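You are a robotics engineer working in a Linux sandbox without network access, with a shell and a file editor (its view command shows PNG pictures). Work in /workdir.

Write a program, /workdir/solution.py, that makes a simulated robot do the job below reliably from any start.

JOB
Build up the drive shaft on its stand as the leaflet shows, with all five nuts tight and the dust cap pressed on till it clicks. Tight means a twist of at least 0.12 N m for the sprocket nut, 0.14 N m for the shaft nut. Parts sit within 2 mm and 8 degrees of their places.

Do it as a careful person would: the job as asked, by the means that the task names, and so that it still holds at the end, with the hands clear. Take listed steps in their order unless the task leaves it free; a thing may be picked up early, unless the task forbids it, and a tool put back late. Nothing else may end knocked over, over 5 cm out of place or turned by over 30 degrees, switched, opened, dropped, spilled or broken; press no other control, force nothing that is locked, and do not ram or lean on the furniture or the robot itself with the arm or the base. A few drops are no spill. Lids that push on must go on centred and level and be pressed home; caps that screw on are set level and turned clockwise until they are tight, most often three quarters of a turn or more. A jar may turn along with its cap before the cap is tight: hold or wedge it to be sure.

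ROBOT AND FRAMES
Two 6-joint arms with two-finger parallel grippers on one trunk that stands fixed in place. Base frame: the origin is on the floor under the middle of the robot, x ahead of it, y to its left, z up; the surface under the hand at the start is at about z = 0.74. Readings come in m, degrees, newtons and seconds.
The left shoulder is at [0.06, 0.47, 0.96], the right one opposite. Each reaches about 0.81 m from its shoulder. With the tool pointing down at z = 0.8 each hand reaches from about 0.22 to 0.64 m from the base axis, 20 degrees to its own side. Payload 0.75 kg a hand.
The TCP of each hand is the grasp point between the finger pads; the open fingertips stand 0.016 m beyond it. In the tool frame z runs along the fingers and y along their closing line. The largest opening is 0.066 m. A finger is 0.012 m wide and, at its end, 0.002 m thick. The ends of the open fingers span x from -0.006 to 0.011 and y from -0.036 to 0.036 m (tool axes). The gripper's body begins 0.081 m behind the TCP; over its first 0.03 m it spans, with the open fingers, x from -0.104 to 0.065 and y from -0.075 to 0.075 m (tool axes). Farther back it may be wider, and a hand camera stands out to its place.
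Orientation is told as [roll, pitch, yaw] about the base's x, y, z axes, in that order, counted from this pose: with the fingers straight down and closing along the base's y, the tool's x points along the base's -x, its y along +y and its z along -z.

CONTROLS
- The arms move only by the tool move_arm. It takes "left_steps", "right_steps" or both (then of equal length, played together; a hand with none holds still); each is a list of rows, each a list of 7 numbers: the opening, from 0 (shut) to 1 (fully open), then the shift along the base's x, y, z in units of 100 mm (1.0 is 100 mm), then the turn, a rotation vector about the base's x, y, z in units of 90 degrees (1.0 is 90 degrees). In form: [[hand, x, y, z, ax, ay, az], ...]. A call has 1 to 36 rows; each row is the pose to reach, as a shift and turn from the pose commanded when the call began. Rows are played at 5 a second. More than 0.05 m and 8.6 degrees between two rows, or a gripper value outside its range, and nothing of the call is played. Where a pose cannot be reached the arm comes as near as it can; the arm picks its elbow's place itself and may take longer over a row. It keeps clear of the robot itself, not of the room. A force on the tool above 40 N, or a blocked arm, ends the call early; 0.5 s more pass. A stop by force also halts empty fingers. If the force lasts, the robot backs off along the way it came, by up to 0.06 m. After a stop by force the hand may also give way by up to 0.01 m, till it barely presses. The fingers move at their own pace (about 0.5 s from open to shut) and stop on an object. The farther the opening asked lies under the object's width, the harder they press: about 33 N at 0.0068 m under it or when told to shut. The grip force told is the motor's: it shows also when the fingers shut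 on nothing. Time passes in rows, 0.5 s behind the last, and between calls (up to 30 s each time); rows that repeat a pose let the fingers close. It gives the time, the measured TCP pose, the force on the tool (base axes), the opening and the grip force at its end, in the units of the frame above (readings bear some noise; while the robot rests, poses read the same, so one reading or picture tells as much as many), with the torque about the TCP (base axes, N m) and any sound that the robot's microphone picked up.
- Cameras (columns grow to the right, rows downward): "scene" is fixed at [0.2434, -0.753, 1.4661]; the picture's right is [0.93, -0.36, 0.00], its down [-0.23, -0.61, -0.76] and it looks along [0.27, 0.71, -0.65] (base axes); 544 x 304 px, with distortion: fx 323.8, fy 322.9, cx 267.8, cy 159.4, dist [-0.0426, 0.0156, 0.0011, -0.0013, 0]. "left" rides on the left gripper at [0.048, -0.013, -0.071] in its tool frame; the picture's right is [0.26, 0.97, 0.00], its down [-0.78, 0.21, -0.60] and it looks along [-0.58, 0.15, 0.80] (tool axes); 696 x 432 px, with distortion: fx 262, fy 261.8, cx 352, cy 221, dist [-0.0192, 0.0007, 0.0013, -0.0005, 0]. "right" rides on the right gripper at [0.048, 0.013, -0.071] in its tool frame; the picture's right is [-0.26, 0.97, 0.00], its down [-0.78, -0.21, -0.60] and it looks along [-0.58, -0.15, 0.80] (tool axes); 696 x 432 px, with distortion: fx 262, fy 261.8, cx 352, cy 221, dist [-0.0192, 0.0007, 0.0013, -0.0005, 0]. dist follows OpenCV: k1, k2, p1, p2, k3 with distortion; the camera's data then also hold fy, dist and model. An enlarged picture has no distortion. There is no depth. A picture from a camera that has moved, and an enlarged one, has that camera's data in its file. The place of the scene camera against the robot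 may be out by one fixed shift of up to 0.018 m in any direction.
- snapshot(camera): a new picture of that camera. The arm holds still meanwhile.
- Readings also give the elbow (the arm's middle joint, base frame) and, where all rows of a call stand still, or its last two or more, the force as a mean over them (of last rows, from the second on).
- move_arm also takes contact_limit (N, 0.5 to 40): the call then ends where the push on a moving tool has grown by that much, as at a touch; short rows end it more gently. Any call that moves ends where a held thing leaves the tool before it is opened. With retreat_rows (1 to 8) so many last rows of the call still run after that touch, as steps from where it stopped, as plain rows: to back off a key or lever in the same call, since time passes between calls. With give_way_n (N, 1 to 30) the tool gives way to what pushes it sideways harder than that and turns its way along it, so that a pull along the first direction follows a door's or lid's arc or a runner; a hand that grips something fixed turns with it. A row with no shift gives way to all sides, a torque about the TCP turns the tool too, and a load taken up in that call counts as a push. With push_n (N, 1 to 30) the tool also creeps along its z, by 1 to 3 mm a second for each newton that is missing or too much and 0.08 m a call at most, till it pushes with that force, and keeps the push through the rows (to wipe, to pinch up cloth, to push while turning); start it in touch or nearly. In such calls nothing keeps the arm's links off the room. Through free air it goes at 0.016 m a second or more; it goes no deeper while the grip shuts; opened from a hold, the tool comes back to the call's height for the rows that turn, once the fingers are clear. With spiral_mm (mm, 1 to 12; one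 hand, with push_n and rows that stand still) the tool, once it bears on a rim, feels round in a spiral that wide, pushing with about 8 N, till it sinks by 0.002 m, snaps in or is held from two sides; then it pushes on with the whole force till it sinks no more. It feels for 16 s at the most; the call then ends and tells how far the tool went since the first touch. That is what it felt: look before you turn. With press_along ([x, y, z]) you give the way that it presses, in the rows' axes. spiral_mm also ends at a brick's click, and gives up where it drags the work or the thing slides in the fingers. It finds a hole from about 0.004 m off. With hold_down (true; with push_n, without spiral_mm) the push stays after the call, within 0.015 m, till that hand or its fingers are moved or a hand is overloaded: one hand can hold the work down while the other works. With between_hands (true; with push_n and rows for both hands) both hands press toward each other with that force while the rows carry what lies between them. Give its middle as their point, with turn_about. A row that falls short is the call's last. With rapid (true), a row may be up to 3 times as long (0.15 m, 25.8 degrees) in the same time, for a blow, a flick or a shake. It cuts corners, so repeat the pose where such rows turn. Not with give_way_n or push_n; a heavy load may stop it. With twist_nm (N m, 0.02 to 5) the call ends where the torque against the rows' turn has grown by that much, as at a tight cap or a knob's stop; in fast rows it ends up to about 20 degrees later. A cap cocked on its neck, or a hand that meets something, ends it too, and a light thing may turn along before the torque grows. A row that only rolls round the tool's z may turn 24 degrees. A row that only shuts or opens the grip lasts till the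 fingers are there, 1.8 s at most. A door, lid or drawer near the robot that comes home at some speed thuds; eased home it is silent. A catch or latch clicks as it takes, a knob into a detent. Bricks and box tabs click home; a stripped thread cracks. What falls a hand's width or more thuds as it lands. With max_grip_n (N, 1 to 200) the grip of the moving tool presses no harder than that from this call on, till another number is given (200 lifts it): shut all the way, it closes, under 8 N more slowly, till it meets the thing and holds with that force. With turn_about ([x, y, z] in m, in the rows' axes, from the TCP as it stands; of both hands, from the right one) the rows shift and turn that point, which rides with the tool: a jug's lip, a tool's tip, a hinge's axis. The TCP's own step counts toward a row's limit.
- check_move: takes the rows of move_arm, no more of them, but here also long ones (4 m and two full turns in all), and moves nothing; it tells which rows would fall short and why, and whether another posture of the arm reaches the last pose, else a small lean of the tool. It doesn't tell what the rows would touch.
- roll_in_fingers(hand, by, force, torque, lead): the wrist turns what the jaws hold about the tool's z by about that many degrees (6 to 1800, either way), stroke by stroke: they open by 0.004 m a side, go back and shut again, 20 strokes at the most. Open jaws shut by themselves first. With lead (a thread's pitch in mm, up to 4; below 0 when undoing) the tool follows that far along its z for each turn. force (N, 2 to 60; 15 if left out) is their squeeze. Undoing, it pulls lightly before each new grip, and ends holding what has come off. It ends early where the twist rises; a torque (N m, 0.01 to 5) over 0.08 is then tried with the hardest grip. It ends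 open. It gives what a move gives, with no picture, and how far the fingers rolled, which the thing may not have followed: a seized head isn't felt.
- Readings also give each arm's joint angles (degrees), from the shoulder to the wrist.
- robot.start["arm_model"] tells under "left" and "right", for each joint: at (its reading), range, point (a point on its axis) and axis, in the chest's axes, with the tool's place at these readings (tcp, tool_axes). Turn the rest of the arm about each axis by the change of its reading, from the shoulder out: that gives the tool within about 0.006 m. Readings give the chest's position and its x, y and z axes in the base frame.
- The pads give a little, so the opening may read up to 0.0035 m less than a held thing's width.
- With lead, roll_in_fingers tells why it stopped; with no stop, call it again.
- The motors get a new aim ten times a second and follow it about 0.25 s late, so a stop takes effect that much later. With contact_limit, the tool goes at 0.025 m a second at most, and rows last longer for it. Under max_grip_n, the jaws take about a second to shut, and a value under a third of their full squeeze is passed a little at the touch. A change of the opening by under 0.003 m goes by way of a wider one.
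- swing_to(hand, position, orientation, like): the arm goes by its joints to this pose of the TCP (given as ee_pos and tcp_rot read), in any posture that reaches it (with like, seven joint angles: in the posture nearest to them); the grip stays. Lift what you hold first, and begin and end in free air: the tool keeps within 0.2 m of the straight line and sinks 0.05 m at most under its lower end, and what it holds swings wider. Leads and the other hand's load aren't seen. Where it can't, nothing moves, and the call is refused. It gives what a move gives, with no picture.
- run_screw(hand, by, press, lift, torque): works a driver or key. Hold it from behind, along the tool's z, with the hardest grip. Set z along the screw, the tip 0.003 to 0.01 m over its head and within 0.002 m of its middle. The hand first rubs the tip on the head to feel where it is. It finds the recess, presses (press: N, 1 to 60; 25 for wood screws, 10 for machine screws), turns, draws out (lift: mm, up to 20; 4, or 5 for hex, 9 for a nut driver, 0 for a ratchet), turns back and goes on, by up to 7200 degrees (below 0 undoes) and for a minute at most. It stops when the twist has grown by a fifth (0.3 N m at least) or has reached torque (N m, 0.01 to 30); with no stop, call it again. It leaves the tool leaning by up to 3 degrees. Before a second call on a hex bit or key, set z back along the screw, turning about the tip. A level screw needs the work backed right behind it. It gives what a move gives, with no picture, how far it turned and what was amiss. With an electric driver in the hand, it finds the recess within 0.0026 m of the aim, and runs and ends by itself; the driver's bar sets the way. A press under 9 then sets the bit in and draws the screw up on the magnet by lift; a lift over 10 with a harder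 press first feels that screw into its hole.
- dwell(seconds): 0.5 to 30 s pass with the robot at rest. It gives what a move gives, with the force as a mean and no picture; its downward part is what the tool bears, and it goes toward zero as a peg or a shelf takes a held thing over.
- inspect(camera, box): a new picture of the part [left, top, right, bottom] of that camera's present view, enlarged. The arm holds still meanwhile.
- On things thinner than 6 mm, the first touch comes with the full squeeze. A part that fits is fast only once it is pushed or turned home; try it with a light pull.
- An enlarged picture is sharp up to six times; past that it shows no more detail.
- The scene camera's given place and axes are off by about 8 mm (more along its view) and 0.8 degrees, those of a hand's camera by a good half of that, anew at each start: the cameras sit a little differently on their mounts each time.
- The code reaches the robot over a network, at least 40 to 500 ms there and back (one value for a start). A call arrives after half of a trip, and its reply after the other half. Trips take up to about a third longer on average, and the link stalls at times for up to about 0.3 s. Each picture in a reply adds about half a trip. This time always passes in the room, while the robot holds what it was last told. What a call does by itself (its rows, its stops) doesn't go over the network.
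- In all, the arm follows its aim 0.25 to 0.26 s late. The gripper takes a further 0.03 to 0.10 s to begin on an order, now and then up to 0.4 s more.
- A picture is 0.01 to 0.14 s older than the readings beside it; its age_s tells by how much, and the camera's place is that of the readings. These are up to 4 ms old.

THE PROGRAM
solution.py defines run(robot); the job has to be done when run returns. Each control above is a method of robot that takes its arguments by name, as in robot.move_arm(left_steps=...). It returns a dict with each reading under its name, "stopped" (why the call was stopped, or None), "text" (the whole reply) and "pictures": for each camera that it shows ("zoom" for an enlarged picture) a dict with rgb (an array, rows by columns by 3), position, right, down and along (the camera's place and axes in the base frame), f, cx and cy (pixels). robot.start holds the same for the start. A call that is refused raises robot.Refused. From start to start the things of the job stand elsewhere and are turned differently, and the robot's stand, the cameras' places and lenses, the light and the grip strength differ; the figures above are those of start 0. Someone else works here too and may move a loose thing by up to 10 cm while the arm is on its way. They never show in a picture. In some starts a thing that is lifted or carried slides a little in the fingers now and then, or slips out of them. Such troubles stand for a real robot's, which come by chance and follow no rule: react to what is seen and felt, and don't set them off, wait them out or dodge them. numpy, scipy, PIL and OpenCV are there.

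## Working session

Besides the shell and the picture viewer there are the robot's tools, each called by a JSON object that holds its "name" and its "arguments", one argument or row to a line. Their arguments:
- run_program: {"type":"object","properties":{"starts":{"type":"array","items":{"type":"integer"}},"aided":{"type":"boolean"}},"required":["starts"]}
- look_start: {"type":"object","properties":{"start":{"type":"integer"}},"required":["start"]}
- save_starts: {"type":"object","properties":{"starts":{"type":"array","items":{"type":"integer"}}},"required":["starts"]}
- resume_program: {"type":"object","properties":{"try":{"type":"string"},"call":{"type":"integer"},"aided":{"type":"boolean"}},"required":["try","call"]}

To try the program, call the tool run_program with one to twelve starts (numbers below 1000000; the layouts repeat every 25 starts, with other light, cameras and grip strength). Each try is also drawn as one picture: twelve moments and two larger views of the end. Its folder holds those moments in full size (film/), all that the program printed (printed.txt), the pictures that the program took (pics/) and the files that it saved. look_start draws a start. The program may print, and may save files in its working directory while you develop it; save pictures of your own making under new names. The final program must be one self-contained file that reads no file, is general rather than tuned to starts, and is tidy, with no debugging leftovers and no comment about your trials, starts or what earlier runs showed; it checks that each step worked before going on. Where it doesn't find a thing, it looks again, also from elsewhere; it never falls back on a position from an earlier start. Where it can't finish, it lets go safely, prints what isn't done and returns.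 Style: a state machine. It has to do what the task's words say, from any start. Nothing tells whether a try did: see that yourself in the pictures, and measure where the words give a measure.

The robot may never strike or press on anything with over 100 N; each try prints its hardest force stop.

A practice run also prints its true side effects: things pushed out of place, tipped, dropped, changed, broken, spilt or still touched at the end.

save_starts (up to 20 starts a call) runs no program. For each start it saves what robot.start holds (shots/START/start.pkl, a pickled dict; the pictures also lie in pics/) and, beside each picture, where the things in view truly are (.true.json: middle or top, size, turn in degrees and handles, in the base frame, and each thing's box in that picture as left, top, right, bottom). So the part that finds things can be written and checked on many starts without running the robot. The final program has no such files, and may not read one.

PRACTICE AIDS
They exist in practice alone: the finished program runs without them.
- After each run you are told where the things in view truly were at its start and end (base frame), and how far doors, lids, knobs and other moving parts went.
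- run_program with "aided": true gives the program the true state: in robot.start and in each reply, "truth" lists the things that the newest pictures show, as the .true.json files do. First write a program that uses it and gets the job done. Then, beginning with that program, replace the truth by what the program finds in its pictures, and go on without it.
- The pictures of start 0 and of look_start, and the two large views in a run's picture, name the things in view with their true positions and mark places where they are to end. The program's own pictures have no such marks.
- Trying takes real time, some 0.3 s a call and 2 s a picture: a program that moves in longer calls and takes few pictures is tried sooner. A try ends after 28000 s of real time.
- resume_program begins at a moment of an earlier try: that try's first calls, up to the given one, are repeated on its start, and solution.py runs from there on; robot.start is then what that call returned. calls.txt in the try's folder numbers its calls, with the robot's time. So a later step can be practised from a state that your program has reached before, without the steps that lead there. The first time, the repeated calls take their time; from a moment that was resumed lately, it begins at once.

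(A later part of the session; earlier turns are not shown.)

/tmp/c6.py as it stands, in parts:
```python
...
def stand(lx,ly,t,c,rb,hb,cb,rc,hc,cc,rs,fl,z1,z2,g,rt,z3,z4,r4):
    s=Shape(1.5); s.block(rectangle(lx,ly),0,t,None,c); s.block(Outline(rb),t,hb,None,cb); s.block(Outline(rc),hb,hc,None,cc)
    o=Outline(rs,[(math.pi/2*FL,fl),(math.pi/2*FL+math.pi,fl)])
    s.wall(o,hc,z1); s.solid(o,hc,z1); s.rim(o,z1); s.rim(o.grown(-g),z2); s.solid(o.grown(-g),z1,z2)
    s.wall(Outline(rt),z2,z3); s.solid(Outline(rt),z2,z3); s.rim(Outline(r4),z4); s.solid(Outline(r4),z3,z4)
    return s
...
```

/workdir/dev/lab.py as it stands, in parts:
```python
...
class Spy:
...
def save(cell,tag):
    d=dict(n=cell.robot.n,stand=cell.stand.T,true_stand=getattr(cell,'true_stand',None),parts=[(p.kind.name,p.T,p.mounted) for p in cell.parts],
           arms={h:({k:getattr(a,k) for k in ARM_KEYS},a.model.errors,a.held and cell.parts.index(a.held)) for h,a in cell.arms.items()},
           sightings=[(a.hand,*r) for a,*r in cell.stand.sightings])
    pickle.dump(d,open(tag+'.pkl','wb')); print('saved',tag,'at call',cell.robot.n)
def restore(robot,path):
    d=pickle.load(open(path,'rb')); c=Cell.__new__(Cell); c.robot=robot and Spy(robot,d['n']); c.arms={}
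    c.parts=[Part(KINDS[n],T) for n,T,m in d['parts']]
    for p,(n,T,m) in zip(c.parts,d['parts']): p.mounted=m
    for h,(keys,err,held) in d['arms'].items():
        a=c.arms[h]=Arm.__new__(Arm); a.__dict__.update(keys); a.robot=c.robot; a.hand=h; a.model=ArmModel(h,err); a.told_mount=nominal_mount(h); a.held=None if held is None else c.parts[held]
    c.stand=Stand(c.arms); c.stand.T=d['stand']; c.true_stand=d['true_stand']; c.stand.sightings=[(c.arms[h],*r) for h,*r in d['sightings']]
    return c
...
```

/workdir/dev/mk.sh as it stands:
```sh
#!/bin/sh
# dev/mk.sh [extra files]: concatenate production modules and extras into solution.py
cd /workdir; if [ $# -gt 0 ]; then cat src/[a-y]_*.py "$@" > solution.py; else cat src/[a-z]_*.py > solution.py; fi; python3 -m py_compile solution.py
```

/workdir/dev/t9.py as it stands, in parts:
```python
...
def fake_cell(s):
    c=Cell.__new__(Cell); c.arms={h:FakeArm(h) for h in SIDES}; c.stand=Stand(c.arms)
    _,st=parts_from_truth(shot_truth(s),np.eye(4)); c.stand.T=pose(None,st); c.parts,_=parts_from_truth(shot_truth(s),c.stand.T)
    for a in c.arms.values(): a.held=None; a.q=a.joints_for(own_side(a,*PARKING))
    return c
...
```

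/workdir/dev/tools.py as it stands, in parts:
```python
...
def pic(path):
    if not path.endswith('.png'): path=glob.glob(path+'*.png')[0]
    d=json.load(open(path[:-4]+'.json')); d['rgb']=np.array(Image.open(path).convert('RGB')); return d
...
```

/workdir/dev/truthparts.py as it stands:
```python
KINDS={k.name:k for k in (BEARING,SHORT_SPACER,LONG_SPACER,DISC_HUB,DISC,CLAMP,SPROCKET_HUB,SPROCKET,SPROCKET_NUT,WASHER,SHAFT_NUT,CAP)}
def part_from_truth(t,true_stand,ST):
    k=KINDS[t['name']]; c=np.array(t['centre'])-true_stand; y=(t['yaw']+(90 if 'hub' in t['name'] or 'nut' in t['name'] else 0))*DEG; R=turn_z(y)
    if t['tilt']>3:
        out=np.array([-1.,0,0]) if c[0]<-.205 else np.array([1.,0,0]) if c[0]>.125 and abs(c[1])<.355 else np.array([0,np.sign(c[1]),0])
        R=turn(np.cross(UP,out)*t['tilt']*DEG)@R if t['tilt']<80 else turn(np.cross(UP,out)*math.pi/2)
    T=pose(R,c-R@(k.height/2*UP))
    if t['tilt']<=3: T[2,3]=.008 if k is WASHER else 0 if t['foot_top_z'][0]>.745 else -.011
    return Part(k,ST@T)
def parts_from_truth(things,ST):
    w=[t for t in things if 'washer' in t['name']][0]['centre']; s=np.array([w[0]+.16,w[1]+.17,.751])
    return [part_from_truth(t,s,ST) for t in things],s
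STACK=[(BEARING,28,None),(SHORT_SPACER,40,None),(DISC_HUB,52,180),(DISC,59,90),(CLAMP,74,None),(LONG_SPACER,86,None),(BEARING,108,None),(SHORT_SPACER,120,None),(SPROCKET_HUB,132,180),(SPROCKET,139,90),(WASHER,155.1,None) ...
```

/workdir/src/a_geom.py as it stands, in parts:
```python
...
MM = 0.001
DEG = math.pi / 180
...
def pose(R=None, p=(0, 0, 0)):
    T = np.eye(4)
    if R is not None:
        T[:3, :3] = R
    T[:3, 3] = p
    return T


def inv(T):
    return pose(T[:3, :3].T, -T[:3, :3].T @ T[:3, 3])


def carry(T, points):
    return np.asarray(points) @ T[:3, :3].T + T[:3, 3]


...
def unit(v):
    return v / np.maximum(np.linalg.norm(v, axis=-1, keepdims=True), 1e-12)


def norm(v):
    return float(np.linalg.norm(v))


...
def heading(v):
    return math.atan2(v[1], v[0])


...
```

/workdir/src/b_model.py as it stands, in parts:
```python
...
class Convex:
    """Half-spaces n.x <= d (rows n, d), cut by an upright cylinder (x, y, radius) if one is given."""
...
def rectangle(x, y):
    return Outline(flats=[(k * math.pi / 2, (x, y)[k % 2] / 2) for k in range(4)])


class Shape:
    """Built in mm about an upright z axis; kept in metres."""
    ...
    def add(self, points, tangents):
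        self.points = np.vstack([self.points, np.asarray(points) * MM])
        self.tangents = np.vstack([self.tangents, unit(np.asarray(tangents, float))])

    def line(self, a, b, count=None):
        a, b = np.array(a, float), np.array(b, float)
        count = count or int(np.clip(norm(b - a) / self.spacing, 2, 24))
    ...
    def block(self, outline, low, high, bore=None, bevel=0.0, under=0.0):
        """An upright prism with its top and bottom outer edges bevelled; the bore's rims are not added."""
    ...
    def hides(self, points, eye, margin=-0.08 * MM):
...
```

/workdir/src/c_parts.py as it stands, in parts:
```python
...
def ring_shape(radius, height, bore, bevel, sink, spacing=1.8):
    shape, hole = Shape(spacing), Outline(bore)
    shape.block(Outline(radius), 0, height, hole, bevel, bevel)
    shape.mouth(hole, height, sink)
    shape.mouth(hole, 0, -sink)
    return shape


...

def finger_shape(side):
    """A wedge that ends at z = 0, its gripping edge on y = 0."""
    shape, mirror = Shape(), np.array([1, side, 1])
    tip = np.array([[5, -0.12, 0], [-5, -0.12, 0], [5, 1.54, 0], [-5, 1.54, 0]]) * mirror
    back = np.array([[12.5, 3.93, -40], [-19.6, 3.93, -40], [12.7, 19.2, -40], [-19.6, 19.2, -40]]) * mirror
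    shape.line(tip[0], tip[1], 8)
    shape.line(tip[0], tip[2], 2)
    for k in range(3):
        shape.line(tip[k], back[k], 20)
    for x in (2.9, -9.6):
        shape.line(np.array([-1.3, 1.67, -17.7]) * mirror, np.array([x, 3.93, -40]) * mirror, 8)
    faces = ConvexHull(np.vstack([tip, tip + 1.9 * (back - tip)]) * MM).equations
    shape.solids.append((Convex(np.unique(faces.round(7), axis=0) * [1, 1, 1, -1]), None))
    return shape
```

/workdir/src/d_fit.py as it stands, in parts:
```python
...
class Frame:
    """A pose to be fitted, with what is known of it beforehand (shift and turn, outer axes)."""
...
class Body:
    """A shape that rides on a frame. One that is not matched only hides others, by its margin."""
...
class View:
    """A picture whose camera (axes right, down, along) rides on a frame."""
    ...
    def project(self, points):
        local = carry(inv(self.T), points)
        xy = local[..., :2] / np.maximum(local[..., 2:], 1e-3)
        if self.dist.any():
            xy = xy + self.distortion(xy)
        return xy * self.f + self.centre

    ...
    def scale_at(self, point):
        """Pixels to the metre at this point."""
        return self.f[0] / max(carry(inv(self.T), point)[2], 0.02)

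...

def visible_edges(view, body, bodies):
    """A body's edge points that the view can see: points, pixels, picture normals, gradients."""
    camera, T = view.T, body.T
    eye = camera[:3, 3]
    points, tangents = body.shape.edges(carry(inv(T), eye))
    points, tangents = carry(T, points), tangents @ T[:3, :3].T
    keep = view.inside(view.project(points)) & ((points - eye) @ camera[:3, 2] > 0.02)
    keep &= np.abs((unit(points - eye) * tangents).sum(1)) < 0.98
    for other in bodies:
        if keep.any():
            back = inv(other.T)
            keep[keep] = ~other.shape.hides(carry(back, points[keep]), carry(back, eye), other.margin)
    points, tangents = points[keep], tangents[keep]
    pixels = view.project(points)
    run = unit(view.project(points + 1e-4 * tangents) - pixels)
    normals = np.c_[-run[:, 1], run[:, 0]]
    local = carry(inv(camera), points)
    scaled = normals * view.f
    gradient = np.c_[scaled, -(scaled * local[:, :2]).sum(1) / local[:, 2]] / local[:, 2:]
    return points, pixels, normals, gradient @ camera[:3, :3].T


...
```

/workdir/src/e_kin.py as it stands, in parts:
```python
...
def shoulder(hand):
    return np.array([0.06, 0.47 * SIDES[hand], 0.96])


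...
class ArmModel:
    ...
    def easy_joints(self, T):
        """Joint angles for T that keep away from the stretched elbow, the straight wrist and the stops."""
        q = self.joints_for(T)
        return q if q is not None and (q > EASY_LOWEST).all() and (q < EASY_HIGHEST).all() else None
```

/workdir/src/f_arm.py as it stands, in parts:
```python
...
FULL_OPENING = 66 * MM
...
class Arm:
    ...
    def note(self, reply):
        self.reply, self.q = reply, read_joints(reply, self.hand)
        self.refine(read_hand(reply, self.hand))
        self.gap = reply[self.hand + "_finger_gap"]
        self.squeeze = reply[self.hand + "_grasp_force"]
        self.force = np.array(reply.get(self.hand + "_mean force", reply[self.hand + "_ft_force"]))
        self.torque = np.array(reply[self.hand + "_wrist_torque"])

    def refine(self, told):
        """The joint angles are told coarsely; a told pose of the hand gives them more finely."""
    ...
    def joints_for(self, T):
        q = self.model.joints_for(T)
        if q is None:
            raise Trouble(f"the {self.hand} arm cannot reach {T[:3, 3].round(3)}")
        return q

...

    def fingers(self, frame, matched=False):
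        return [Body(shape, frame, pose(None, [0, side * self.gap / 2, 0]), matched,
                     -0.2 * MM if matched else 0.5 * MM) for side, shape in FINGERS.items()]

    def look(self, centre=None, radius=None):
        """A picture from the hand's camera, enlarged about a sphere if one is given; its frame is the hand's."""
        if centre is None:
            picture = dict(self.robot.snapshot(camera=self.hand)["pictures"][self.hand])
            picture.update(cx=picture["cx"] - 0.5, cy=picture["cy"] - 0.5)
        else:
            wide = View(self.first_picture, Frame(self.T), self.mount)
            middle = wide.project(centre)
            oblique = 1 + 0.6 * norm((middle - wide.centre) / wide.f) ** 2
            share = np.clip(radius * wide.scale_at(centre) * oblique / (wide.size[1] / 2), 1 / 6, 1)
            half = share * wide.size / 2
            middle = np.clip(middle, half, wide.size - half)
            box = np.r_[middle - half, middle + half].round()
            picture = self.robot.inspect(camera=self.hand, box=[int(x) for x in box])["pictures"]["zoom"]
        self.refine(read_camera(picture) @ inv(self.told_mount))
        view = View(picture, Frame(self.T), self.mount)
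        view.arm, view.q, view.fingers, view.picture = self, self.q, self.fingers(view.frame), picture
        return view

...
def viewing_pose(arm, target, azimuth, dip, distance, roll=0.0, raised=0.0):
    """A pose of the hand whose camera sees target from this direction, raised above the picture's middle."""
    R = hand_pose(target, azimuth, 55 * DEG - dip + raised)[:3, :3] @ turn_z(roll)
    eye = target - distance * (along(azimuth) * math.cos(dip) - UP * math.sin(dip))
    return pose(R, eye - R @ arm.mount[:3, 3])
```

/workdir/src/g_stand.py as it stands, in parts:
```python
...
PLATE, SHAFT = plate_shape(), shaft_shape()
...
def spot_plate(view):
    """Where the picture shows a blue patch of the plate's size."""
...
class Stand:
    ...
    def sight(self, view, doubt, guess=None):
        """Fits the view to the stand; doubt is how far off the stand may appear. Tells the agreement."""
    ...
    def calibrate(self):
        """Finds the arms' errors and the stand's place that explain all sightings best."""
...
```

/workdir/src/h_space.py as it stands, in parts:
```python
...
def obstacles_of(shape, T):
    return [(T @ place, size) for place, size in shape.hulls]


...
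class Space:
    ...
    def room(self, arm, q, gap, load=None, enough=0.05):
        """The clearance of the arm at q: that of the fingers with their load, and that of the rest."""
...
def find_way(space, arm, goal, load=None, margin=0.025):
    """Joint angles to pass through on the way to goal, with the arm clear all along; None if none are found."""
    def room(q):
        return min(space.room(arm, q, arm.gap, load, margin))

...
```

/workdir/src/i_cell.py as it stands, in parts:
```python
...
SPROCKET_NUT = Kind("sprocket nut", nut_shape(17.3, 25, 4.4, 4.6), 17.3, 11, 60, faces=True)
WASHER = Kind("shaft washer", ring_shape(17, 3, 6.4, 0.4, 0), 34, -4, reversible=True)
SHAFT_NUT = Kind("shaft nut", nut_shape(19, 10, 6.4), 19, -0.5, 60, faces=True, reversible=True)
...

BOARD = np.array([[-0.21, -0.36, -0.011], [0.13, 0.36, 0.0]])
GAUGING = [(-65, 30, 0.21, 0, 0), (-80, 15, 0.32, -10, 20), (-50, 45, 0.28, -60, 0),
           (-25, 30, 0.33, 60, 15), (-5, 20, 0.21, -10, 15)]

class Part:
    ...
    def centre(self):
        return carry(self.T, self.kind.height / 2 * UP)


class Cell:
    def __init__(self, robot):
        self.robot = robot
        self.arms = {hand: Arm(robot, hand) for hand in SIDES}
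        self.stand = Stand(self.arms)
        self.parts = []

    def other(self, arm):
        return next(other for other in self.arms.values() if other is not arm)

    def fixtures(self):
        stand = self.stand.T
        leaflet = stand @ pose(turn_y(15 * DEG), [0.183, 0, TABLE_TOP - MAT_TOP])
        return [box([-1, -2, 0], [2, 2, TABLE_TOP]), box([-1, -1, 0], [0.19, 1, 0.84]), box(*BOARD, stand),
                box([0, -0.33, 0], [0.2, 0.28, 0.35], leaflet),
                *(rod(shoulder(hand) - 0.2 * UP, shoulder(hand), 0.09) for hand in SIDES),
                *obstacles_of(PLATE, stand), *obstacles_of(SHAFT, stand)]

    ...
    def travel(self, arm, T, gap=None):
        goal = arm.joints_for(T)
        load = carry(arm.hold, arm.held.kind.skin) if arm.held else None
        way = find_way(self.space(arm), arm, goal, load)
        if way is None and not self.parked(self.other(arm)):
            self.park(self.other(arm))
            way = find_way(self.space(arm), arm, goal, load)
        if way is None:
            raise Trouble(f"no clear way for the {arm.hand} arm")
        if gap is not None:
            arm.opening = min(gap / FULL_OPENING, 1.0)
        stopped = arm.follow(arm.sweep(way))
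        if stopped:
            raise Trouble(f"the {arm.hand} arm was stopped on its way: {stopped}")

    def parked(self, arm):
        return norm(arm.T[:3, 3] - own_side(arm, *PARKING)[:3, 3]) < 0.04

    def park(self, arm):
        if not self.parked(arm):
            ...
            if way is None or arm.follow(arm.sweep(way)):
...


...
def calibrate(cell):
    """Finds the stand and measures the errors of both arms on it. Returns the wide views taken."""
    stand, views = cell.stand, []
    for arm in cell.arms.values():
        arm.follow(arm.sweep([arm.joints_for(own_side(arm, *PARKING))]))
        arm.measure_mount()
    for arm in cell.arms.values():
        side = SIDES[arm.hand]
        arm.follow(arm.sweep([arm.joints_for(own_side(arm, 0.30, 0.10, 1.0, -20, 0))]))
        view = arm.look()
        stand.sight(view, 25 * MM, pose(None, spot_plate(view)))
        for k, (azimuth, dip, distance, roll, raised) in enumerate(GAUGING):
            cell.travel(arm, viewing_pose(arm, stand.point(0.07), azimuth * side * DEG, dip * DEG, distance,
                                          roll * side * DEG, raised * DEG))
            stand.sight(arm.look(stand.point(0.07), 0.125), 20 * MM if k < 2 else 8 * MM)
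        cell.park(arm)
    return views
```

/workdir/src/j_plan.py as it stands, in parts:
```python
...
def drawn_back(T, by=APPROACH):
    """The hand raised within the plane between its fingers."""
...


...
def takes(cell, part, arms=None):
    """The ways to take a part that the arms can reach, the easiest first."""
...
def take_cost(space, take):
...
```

{"name": "resume_program", "arguments": {
  "try": "025_start1",
  "call": 323,
  "aided": true
}}

```text
start 1: the program ran to its end; ended at 759 s after 46 calls; force stops 0; side effects: none; picture: runs/028_start1/film.png
truly, at the start (base frame, m): ball bearing middle [0.644, 0.163, 0.752], turned 20.0 degrees; short spacer middle [0.638, 0.247, 0.752], turned -53.0 degrees; red disc hub middle [0.545, 0.261, 0.762], turned -66.0 degrees; brake disc middle [0.584, 0.44, 0.758], turned 42.0 degrees; clamp plate middle [0.282, 0.149, 0.754], turned -166.0 degrees; long spacer middle [0.319, 0.237, 0.762], turned 161.0 degrees; ball bearing middle [0.338, 0.345, 0.757], turned -149.0 degrees; short spacer middle [0.446, 0.25, 0.757], turned 123.0 degrees; blue sprocket hub middle [0.607, -0.052, 0.762], turned 102.0 degrees; chain sprocket middle [0.591, -0.239, 0.758], turned 54.0 degrees; shaft washer middle [0.34, -0.059, 0.76], turned -99.0 degrees; sprocket nut middle [0.641, 0.06, 0.752], turned 99.0 degrees; sprocket nut middle [0.379, 0.11, 0.763], turned -96.0 degrees; sprocket nut middle [0.447, -0.129, 0.763], turned -73.0 degrees; sprocket nut middle [0.389, 0.012, 0.763], turned 102.0 degrees; shaft nut middle [0.283, -0.149, 0.751], turned 35.0 degrees
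truly, at the end (base frame, m): red disc hub middle [0.512, 0.117, 0.814], turned -99.0 degrees; brake disc middle [0.512, 0.118, 0.817], turned -99.0 degrees; clamp plate middle [0.511, 0.117, 0.831], turned -100.0 degrees; long spacer middle [0.511, 0.117, 0.848], turned -125.0 degrees; blue sprocket hub middle [0.511, 0.117, 0.894], turned 83.0 degrees; chain sprocket middle [0.512, 0.117, 0.897], turned -7.0 degrees; shaft washer middle [0.511, 0.118, 0.907], turned -120.0 degrees; sprocket nut middle [0.641, 0.06, 0.752], turned 99.0 degrees; sprocket nut middle [0.379, 0.11, 0.763], turned -96.0 degrees; sprocket nut middle [0.447, -0.129, 0.763], turned -73.0 degrees; sprocket nut middle [0.389, 0.012, 0.763], turned 102.0 degrees; shaft nut middle [0.511, 0.117, 0.913], turned 145.0 degrees; dust cap middle [0.511, 0.117, 0.921], turned 155.0 degrees; shaft stand middle [0.511, 0.117, 0.839], turned -99.0 degrees; drive shaft job board middle [0.46, 0.111, 0.749], turned -90.0 degrees; drive shaft leaflet middle [0.81, 0.032, 0.873], turned -92.0 degrees
dust cap 0.53 left 35
 seen [ 0.73 -0.36  0.14  0.53  0.47 -0.  ] 0.72
   [-1.48  0.15 -2.02] [-0.44  0.07 -0.44] 2
 gap 0.0266 22.4 [ 0.68  1.24 -0.19 -0.02 -0.05  0.59]
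 hold [-0.06 -0.23 -0.59  0.37  0.15  0.  ] 0.67 0.0266
 mount 0.0 0.0 [-39.  25.  87.   0.  35.   8.]
 hold 0.59
  down 6 [0.59 0.19 1.43] [-0.2 -1.3  3. ] bottom 168.76979223392175
  down 12 [-0.31 -0.33  0.8 ] [ 1.6 -0.9  2.6] bottom 163.40028727120804
  down 18 [-0.9   0.17 -2.24] [0.  0.9 4.5] bottom 160.43407052037807
[([11.0, 7.0, 171.0], 86.0, 0)]
start 160.05 [-0.12  0.01 -0.04  0.01  0.02  0.  ] [0.  0.9 4.5] [([0.511, 0.118, 0.922], [0.91, 0.934], [0.028, 0.028, 0.023], 1)]
saved c0 at call 343
push 2 160.24 [-0.69  0.51 -0.23  0.11  0.13  0.12] [ 1.26 -0.58  7.78] 
   [345] heard: snap
   [345] > heard: snap
push 5 159.02 [ 0.08 -0.01  0.98 -0.03  0.04  0.02] [ 4.86 -3.19  6.59] [([0.511, 0.118, 0.921], [0.909, 0.932], [0.028, 0.028, 0.023], 0)]
push 8 159.19 [ 0.1   0.19  0.82 -0.11 -0.08  0.13] [ 6.45 -4.53  9.81] 
push 12 157.75 [ 1.27 -0.8   2.28 -0.53 -0.48  0.46] [ 7.81 -5.91 13.47] 
push 16 156.53 [ 2.82 -2.12  3.51 -0.8  -0.89  0.51] [ 9.94 -6.31 16.84] [([0.511, 0.118, 0.921], [0.909, 0.932], [0.028, 0.028, 0.023], 0)]
relax 156.51 [ 1.66 -1.55  3.51 -0.54 -0.49  0.15] [-3.4   2.76  8.93] 
   [352] heard: pop
   [352] > heard: pop
pull -3 160.11 [ 1.52 -1.05 -0.09 -0.44 -0.33  0.11] [-3.79  2.77 -8.2 ] [([0.511, 0.117, 0.925], [0.913, 0.936], [0.028, 0.028, 0.023], 0)]
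pull -6 161.31 [ 0.85 -1.12 -1.3  -0.27 -0.12  0.12] [-7.47  6.05 -9.18] [([0.512, 0.117, 0.926], [0.914, 0.938], [0.028, 0.028, 0.023], 0)]
back 161.28 [ 0.7  -0.75 -1.27 -0.24 -0.21  0.26] [-8.   6.3  4.8] 
   [358] heard: snap
   [358] > heard: snap
turn 30 156.52 [  2.3   -1.41   3.51  -0.51  -1.11 -29.79] [ 5.32 -5.12 15.21] [([0.511, 0.118, 0.921], [0.909, 0.932], [0.028, 0.028, 0.023], 0)]
   [360] heard: pop
   [360] > heard: pop
turn -30 148.04 [  5.13 -12.61  12.01  -1.25  -1.93  30.11] [-11.65  11.65  15.22] [([0.511, 0.118, 0.922], [0.909, 0.934], [0.028, 0.028, 0.023], 3)]
   [364] heard: snap
   [364] > heard: snap
turn 0 153.41 [ 2.16 -1.12  6.62 -0.76 -0.58 -0.18] [10.68 -7.99 10.76] [([0.511, 0.117, 0.921], [0.909, 0.933], [0.028, 0.028, 0.023], 1)]
end 191.18 [ 12.19  -9.17 -31.17  -0.14  -0.25   0.11] [ 4.1 -3.3 -2.7] [([0.511, 0.117, 0.921], [0.909, 0.932], [0.028, 0.028, 0.023], 0)]
```

```bash
cd /workdir; cat runs/028_start1/printed.txt | cut -c1-200 | head -14
```

```text
dust cap 0.53 left 35
 seen [ 0.73 -0.36  0.14  0.53  0.47 -0.  ] 0.72
   [-1.48  0.15 -2.02] [-0.44  0.07 -0.44] 2
 gap 0.0266 22.4 [ 0.68  1.24 -0.19 -0.02 -0.05  0.59]
 hold [-0.06 -0.23 -0.59  0.37  0.15  0.  ] 0.67 0.0266
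 mount 0.0 0.0 [-39.  25.  87.   0.  35.   8.]
 hold 0.59
  down 6 [0.59 0.19 1.43] [-0.2 -1.3  3. ] bottom 168.76979223392175
  down 12 [-0.31 -0.33  0.8 ] [ 1.6 -0.9  2.6] bottom 163.40028727120804
  down 18 [-0.9   0.17 -2.24] [0.  0.9 4.5] bottom 160.43407052037807
[([11.0, 7.0, 171.0], 86.0, 0)]
start 160.05 [-0.12  0.01 -0.04  0.01  0.02  0.  ] [0.  0.9 4.5] [([0.511, 0.118, 0.922], [0.91, 0.934], [0.028, 0.028, 0.023], 1)]
saved c0 at call 343
push 2 160.24 [-0.69  0.51 -0.23  0.11  0.13  0.12] [ 1.26 -0.58  7.78] 
```

```bash
cd /workdir
python3 - <<'EOF'
s=open('src/f_arm.py').read()
old=s[s.index("            wide = View(self.first_picture"):s.index("            picture = self.robot.inspect(")]
s=s.replace(old,"            box = self.window(self.T, centre, radius)[1]\n")
s=s.replace('''    def look(self,''','''    def window(self, T, centre, radius):
        """The camera's view with the hand at T, and the box in it that holds this sphere."""
        wide = View(self.first_picture, Frame(T), self.mount)
        middle = wide.project(centre)
        oblique = 1 + 0.6 * norm((middle - wide.centre) / wide.f) ** 2
        half = np.clip(radius * wide.scale_at(centre) * oblique / (wide.size[1] / 2), 1 / 6, 1) * wide.size / 2
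        middle = np.clip(middle, half, wide.size - half)
        return wide, np.r_[middle - half, middle + half].round()

    def look(self,''')
s=s.replace('''    def fingers(self, frame, matched=False):
        return [Body(shape, frame, pose(None, [0, side * self.gap / 2, 0]), matched,
''','''    def fingers(self, frame, matched=False, gap=None):
        return [Body(shape, frame, pose(None, [0, side * (gap or self.gap) / 2, 0]), matched,
''')
s=s.replace('''        self.torque = np.array(reply[self.hand + "_wrist_torque"])
''','''        self.torque = np.array(reply[self.hand + "_wrist_torque"])
        self.heard = str(reply.get("heard") or "")
''')
open('src/f_arm.py','w').write(s)
s=open('src/d_fit.py').read()
s=s.replace('''    for other in bodies:
        if keep.any():
            back = inv(other.T)
            keep[keep] = ~other.shape.hides(carry(back, points[keep]), carry(back, eye), other.margin)
    points, tangents''','''    keep[keep] = in_sight(points[keep], eye, bodies)
    points, tangents''')
s=s.replace('''def visible_edges(''','''def in_sight(points, eye, bodies):
    """Which points no body hides from the eye."""
    keep = np.ones(len(points), bool)
    rays = unit(points - eye)
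    for body in bodies:
        T = body.T
        offset = carry(T, body.shape.middle) - eye
        near = keep & (np.linalg.norm(np.cross(rays, offset), axis=1) < body.shape.extent + 2 * MM)
        if near.any():
            back = inv(T)
            keep[near] = ~body.shape.hides(carry(back, points[near]), carry(back, eye), body.margin)
    return keep


def visible_edges(''')
open('src/d_fit.py','w').write(s)
s=open('src/b_model.py').read()
s=s.replace('''        self.tangents = np.vstack([self.tangents, unit(np.asarray(tangents, float))])
''','''        self.tangents = np.vstack([self.tangents, unit(np.asarray(tangents, float))])
        self.middle = (self.points.min(0) + self.points.max(0)) / 2
        self.extent = np.linalg.norm(self.points - self.middle, axis=1).max() + self.spacing * MM
''')
open('src/b_model.py','w').write(s)
s=open('src/c_parts.py').read()
s=s.replace('''    shape.solids.append((Convex(np.unique(faces.round(7), axis=0) * [1, 1, 1, -1]), None))
''','''    shape.solids.append((Convex(np.unique(faces.round(7), axis=0) * [1, 1, 1, -1]), None))
    shape.extent *= 2.5
''')
s=s.replace('''def finger_shape(''','''def stick_shape():
    shape = Shape()
    shape.block(rectangle(40, 6), 0, 8)
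    return shape


def finger_shape(''')
open('src/c_parts.py','w').write(s)
s=open('src/i_cell.py').read()
s=s.replace('''BOARD = np.array([[-0.21, -0.36, -0.011], [0.13, 0.36, 0.0]])
''','''BOARD = np.array([[-0.21, -0.36, -0.011], [0.13, 0.36, 0.0]])
STICK, STICKS = stick_shape(), [pose(None, [-0.16, y, 0]) for y in (-0.181, -0.159)]
''')
s=s.replace('''        self.parts = []

''','''        self.board, self.parts = None, []

''')
s=s.replace('''        stand = self.stand.T
        leaflet = stand @ pose''','''        stand, board = self.stand.T, self.board
        leaflet = board @ pose''').replace("box(*BOARD, stand),","box(*BOARD, board),")
s=s.replace('''                *obstacles_of(PLATE, stand), *obstacles_of(SHAFT, stand)]''','''                *(obstacles_of(STICK, board @ T)[0] for T in STICKS),
                *obstacles_of(PLATE, stand), *obstacles_of(SHAFT, stand)]''')
s=s.replace('''        way = find_way(self.space(arm), arm, goal, load)
        if way is None and not self.parked(self.other(arm)):
            self.park(self.other(arm))
            way = find_way(self.space(arm), arm, goal, load)
''','''        self.park(self.other(arm))
        way = find_way(self.space(arm), arm, goal, load)
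''')
s=s.replace('''        stand.sight(view, 25 * MM, pose(None, spot_plate(view)))
''','''        stand.sight(view, 25 * MM, pose(None, spot_plate(view)))
        cell.board = stand.T
''').replace('''        cell.park(arm)
    return views''','''        cell.park(arm)
    cell.board = stand.T''').replace("stand, views = cell.stand, []","stand = cell.stand").replace(" Returns the wide views taken.","")
s=s.replace("ring_shape(17, 3, 6.4, 0.4, 0), 34, -4,","ring_shape(17, 3, 6.4, 0.4, 0), 34, -4,")
open('src/i_cell.py','w').write(s)
s=open('dev/lab.py').read()
s=s.replace("stand=cell.stand.T,","stand=cell.stand.T,board=cell.board,").replace("c.stand.T=d['stand'];","c.stand.T=d['stand']; c.board=d.get('board',d['stand']);")
open('dev/lab.py','w').write(s)
s=open('dev/t9.py').read().replace("c.stand.T=pose(None,st);","c.board=c.stand.T=pose(None,st);"); open('dev/t9.py','w').write(s)
EOF
cat > src/l_survey.py <<'EOF'


# ----------------------------------------------------------------------------
# Looking over the table
# ----------------------------------------------------------------------------

SURVEY_RADIUS = 0.11


def table_spots(cell, middle=None, radius=None):
    """Points over the table where a part may lie, all or those near a middle."""
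    spots = carry(cell.board, list(itertools.product(np.arange(-0.24, 0.17, 0.025), np.arange(-0.4, 0.41, 0.025), [0.005])))
    local = np.abs(carry(inv(cell.stand.T), spots))
    spots = spots[(local[:, 0] > 0.07) | (local[:, 1] > 0.085)]
    return spots if middle is None else spots[np.linalg.norm((spots - middle)[:, :2], axis=1) < radius]


def lookouts(cell, spots, twist):
    """Poses from which a hand's camera can look at the spots: arm, pose, target and the spots shown."""
    space, scenery, targets, found = cell.space(), cell.scenery(), [], []
    for spot in sorted(spots, key=lambda spot: norm(spot - spots.mean(0))):
        if all(norm(spot - target) > 0.09 for target in targets):
            targets.append(spot)
    for arm, target, dip, swung in itertools.product(cell.arms.values(), targets, (55, 72), (-25, 25)):
        azimuth = heading(target - shoulder(arm.hand)) + swung * DEG + twist
        T = viewing_pose(arm, target, azimuth, dip * DEG, 0.33, 0, 22 * DEG)
        q = arm.model.easy_joints(T)
        if q is not None and min(space.room(arm, q, FULL_OPENING)) > 0.035:
            wide, box = arm.window(T, target, SURVEY_RADIUS)
            pixels, eye = wide.project(spots), wide.T[:3, 3]
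            border = 0.025 * wide.scale_at(target)
            shown = ((pixels > box[:2] + border) & (pixels < box[2:] - border)).all(1)
            for shift in 0.015 * np.array([[1, 0, 0], [-0.5, 0.87, 0], [-0.5, -0.87, 0]]):
                shown[shown] = in_sight(spots[shown] + shift, eye, scenery + arm.fingers(wide.frame, gap=FULL_OPENING))
            found.append((arm, T, target, shown))
    return found


def survey(cell, spots, twist=0.0):
    """Pictures that show each of the spots twice, as far as that can be done."""
    options, need, chosen, views = lookouts(cell, spots, twist), np.full(len(spots), 1.0), [], []
    while options and len(chosen) < 14:
        best = max(range(len(options)), key=lambda k: need[options[k][3]].sum())
        if len(chosen) > 1 and need[options[best][3]].sum() < 3.5:
            break
        chosen.append(options.pop(best))
        need[chosen[-1][3]] = np.where(need[chosen[-1][3]] == 1, 0.3, 0)
    for arm in sorted(cell.arms.values(), key=cell.parked):
        mine = [option for option in chosen if option[0] is arm]
        while mine:
            nearest = min(range(len(mine)), key=lambda k: np.abs(arm.joints_for(mine[k][1]) - arm.q).max())
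            _, T, target, _ = mine.pop(nearest)
            cell.travel(arm, T, FULL_OPENING)
            views.append(arm.look(target, SURVEY_RADIUS))
    return views
EOF
cat > /tmp/a.py <<'EOF'
exec(open('/workdir/dev/t9.py').read().split("if __name__")[0])
for s in (0,1,3,7):
    c=fake_cell(s); c.parts=[]
    for a in c.arms.values(): a.first_picture=pic(f'/workdir/shots/{s}/pics/000_{a.hand}.png')
    spots=table_spots(c); t=time.time(); O=lookouts(c,spots,0); print(s,c.stand.T[:2,3],len(spots),len(O),time.time()-t)
    need=np.ones(len(spots)); n=0
    while 1:
        b=max(range(len(O)),key=lambda k:need[O[k][3]].sum()); g=need[O[b][3]].sum()
        if g<3.5: break
        o=O.pop(b); need[o[3]]=np.where(need[o[3]]==1,.3,0); n+=1; print('   ',o[0].hand,o[2][:2].round(2),round(g),(need==1).sum(),(need==.3).sum())
    print(carry(inv(c.board),spots[need==1])[:,:2].round(3).tolist())
EOF
python3 /tmp/a.py | tail -36
```

```text
    right [ 0.61 -0.21] 6 0 16
[]
3 [ 0.5   -0.039] 519 194 0.5069241523742676
    right [ 0.46 -0.29] 125 394 125
    right [0.41 0.14] 122 272 247
    right [ 0.31 -0.19] 79 207 265
    left [0.56 0.21] 72 147 286
    left [0.36 0.21] 56 113 248
    right [ 0.56 -0.14] 51 75 242
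    right [ 0.41 -0.04] 37 50 226
    right [ 0.36 -0.29] 35 26 212
    right [ 0.56 -0.29] 21 18 177
    left [0.61 0.14] 20 11 142
    left [0.31 0.29] 16 5 116
    right [ 0.31 -0.36] 12 1 93
    left [ 0.31 -0.04] 12 1 54
    left [0.51 0.29] 4 1 40
    left [0.56 0.06] 4 1 27
[[-0.24, 0.4]]
7 [0.55  0.061] 519 178 0.4389810562133789
    left [ 0.46 -0.11] 125 394 125
    left [0.51 0.31] 125 269 250
    left [0.36 0.21] 79 203 272
    right [ 0.61 -0.19] 69 146 288
    right [ 0.41 -0.19] 56 112 249
    left [0.61 0.16] 54 71 248
    left [0.36 0.06] 38 49 218
    left [0.36 0.39] 36 24 207
    left [0.61 0.31] 22 16 167
    right [ 0.66 -0.11] 21 6 139
    right [ 0.36 -0.26] 14 2 109
    left [0.46 0.06] 12 2 70
    left [0.36 0.39] 8 2 44
    right [ 0.61 -0.19] 5 2 27
    left [0.66 0.24] 4 1 17
[[-0.24, -0.4]]
```

```bash
cd /workdir && df -h . | tail -1 && cat >> dev/lab.py <<'EOF'
def things_of(robot):
    t=robot.truth; return (t['things'] if isinstance(t,dict) else t) or []
def pack(v,**k):
    p={x:y for x,y in v.picture.items() if x!='rgb'}
    return dict(hand=v.arm.hand,q=v.q,T=v.frame.T,mount=v.offset,gap=v.arm.gap,pic=p,png=cv2.imencode('.png',v.rgb)[1],**k)
def unpack(cell,d):
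    a=cell.arms[d['hand']]; p=dict(d['pic'],rgb=cv2.imdecode(d['png'],1)); v=View(p,Frame(d['T']),d['mount']); v.arm,v.q,v.fingers,v.picture=a,d['q'],a.fingers(v.frame,gap=d['gap']),p; return v
EOF
cat > dev/x16.py <<'EOF'
def run(robot):
    robot=Spy(robot); cell=Cell(robot); first=things_of(robot); log=[]; seen={}
    look=Arm.look
    def spied(self,*a):
        v=look(self,*a); log.append(pack(v,truth=things_of(robot),tag=cell.tag,n=robot.n)); return v
    Arm.look=spied; cell.tag='cal'
    calibrate(cell); del log[:]; cell.true_stand=parts_from_truth(first,cell.stand.T)[1]; save(cell,'cal'); cell.tag='survey'
    try:
        survey(cell,table_spots(cell))
        things=[]
        for t in first+[t for d in log for t in d['truth']]:
            if t['name'] in KINDS and not any(u['name']==t['name'] and norm(np.subtract(u['centre'],t['centre']))<.012 for u in things): things.append(t)
        print(len(things),'things',(cell.stand.T[:3,3]-cell.true_stand)*1e3)
        cell.parts=parts_from_truth(things,cell.stand.T)[0]; save(cell,'survey'); space=cell.space(); plan=[]
        for k,p in enumerate(cell.parts):
            good=[t for t in takes(cell,p) if abs(p.T[2,2])<.4 or t.lean>=(20+10*(k%3))*DEG]
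            take=next((t for t in good[:200] if take_cost(space,t) is not None),None)
            if take: plan.append((take.arm.hand,p.centre[1],k,take))
            else: print('no take',p.kind.name,p.centre)
        for _,_,k,take in sorted(plan,key=lambda x:x[:3]):
            p=cell.parts[k]; cell.tag=k
            try: cell.travel(take.arm,drawn_back(take.T@take.grip),take.gaps[0]); take.arm.look(p.centre,p.kind.radius+.012)
            except Trouble as e: print(p.kind.name,e)
            now=[t for t in things_of(robot) if t['name']==p.kind.name]; d=min([norm(np.subtract(t['centre'],things[k]['centre'])) for t in now]+[9])
            if d>.003: print('moved',p.kind.name,things[k]['centre'],[(t['centre'],t['tilt']) for t in now],robot.n)
    finally:
        pickle.dump((log,things),open('log.pkl','wb'))
EOF
dev/mk.sh dev/truthparts.py dev/lab.py dev/x16.py
```

```text
/dev/vda        252G  2.1G   80G   3% /
```

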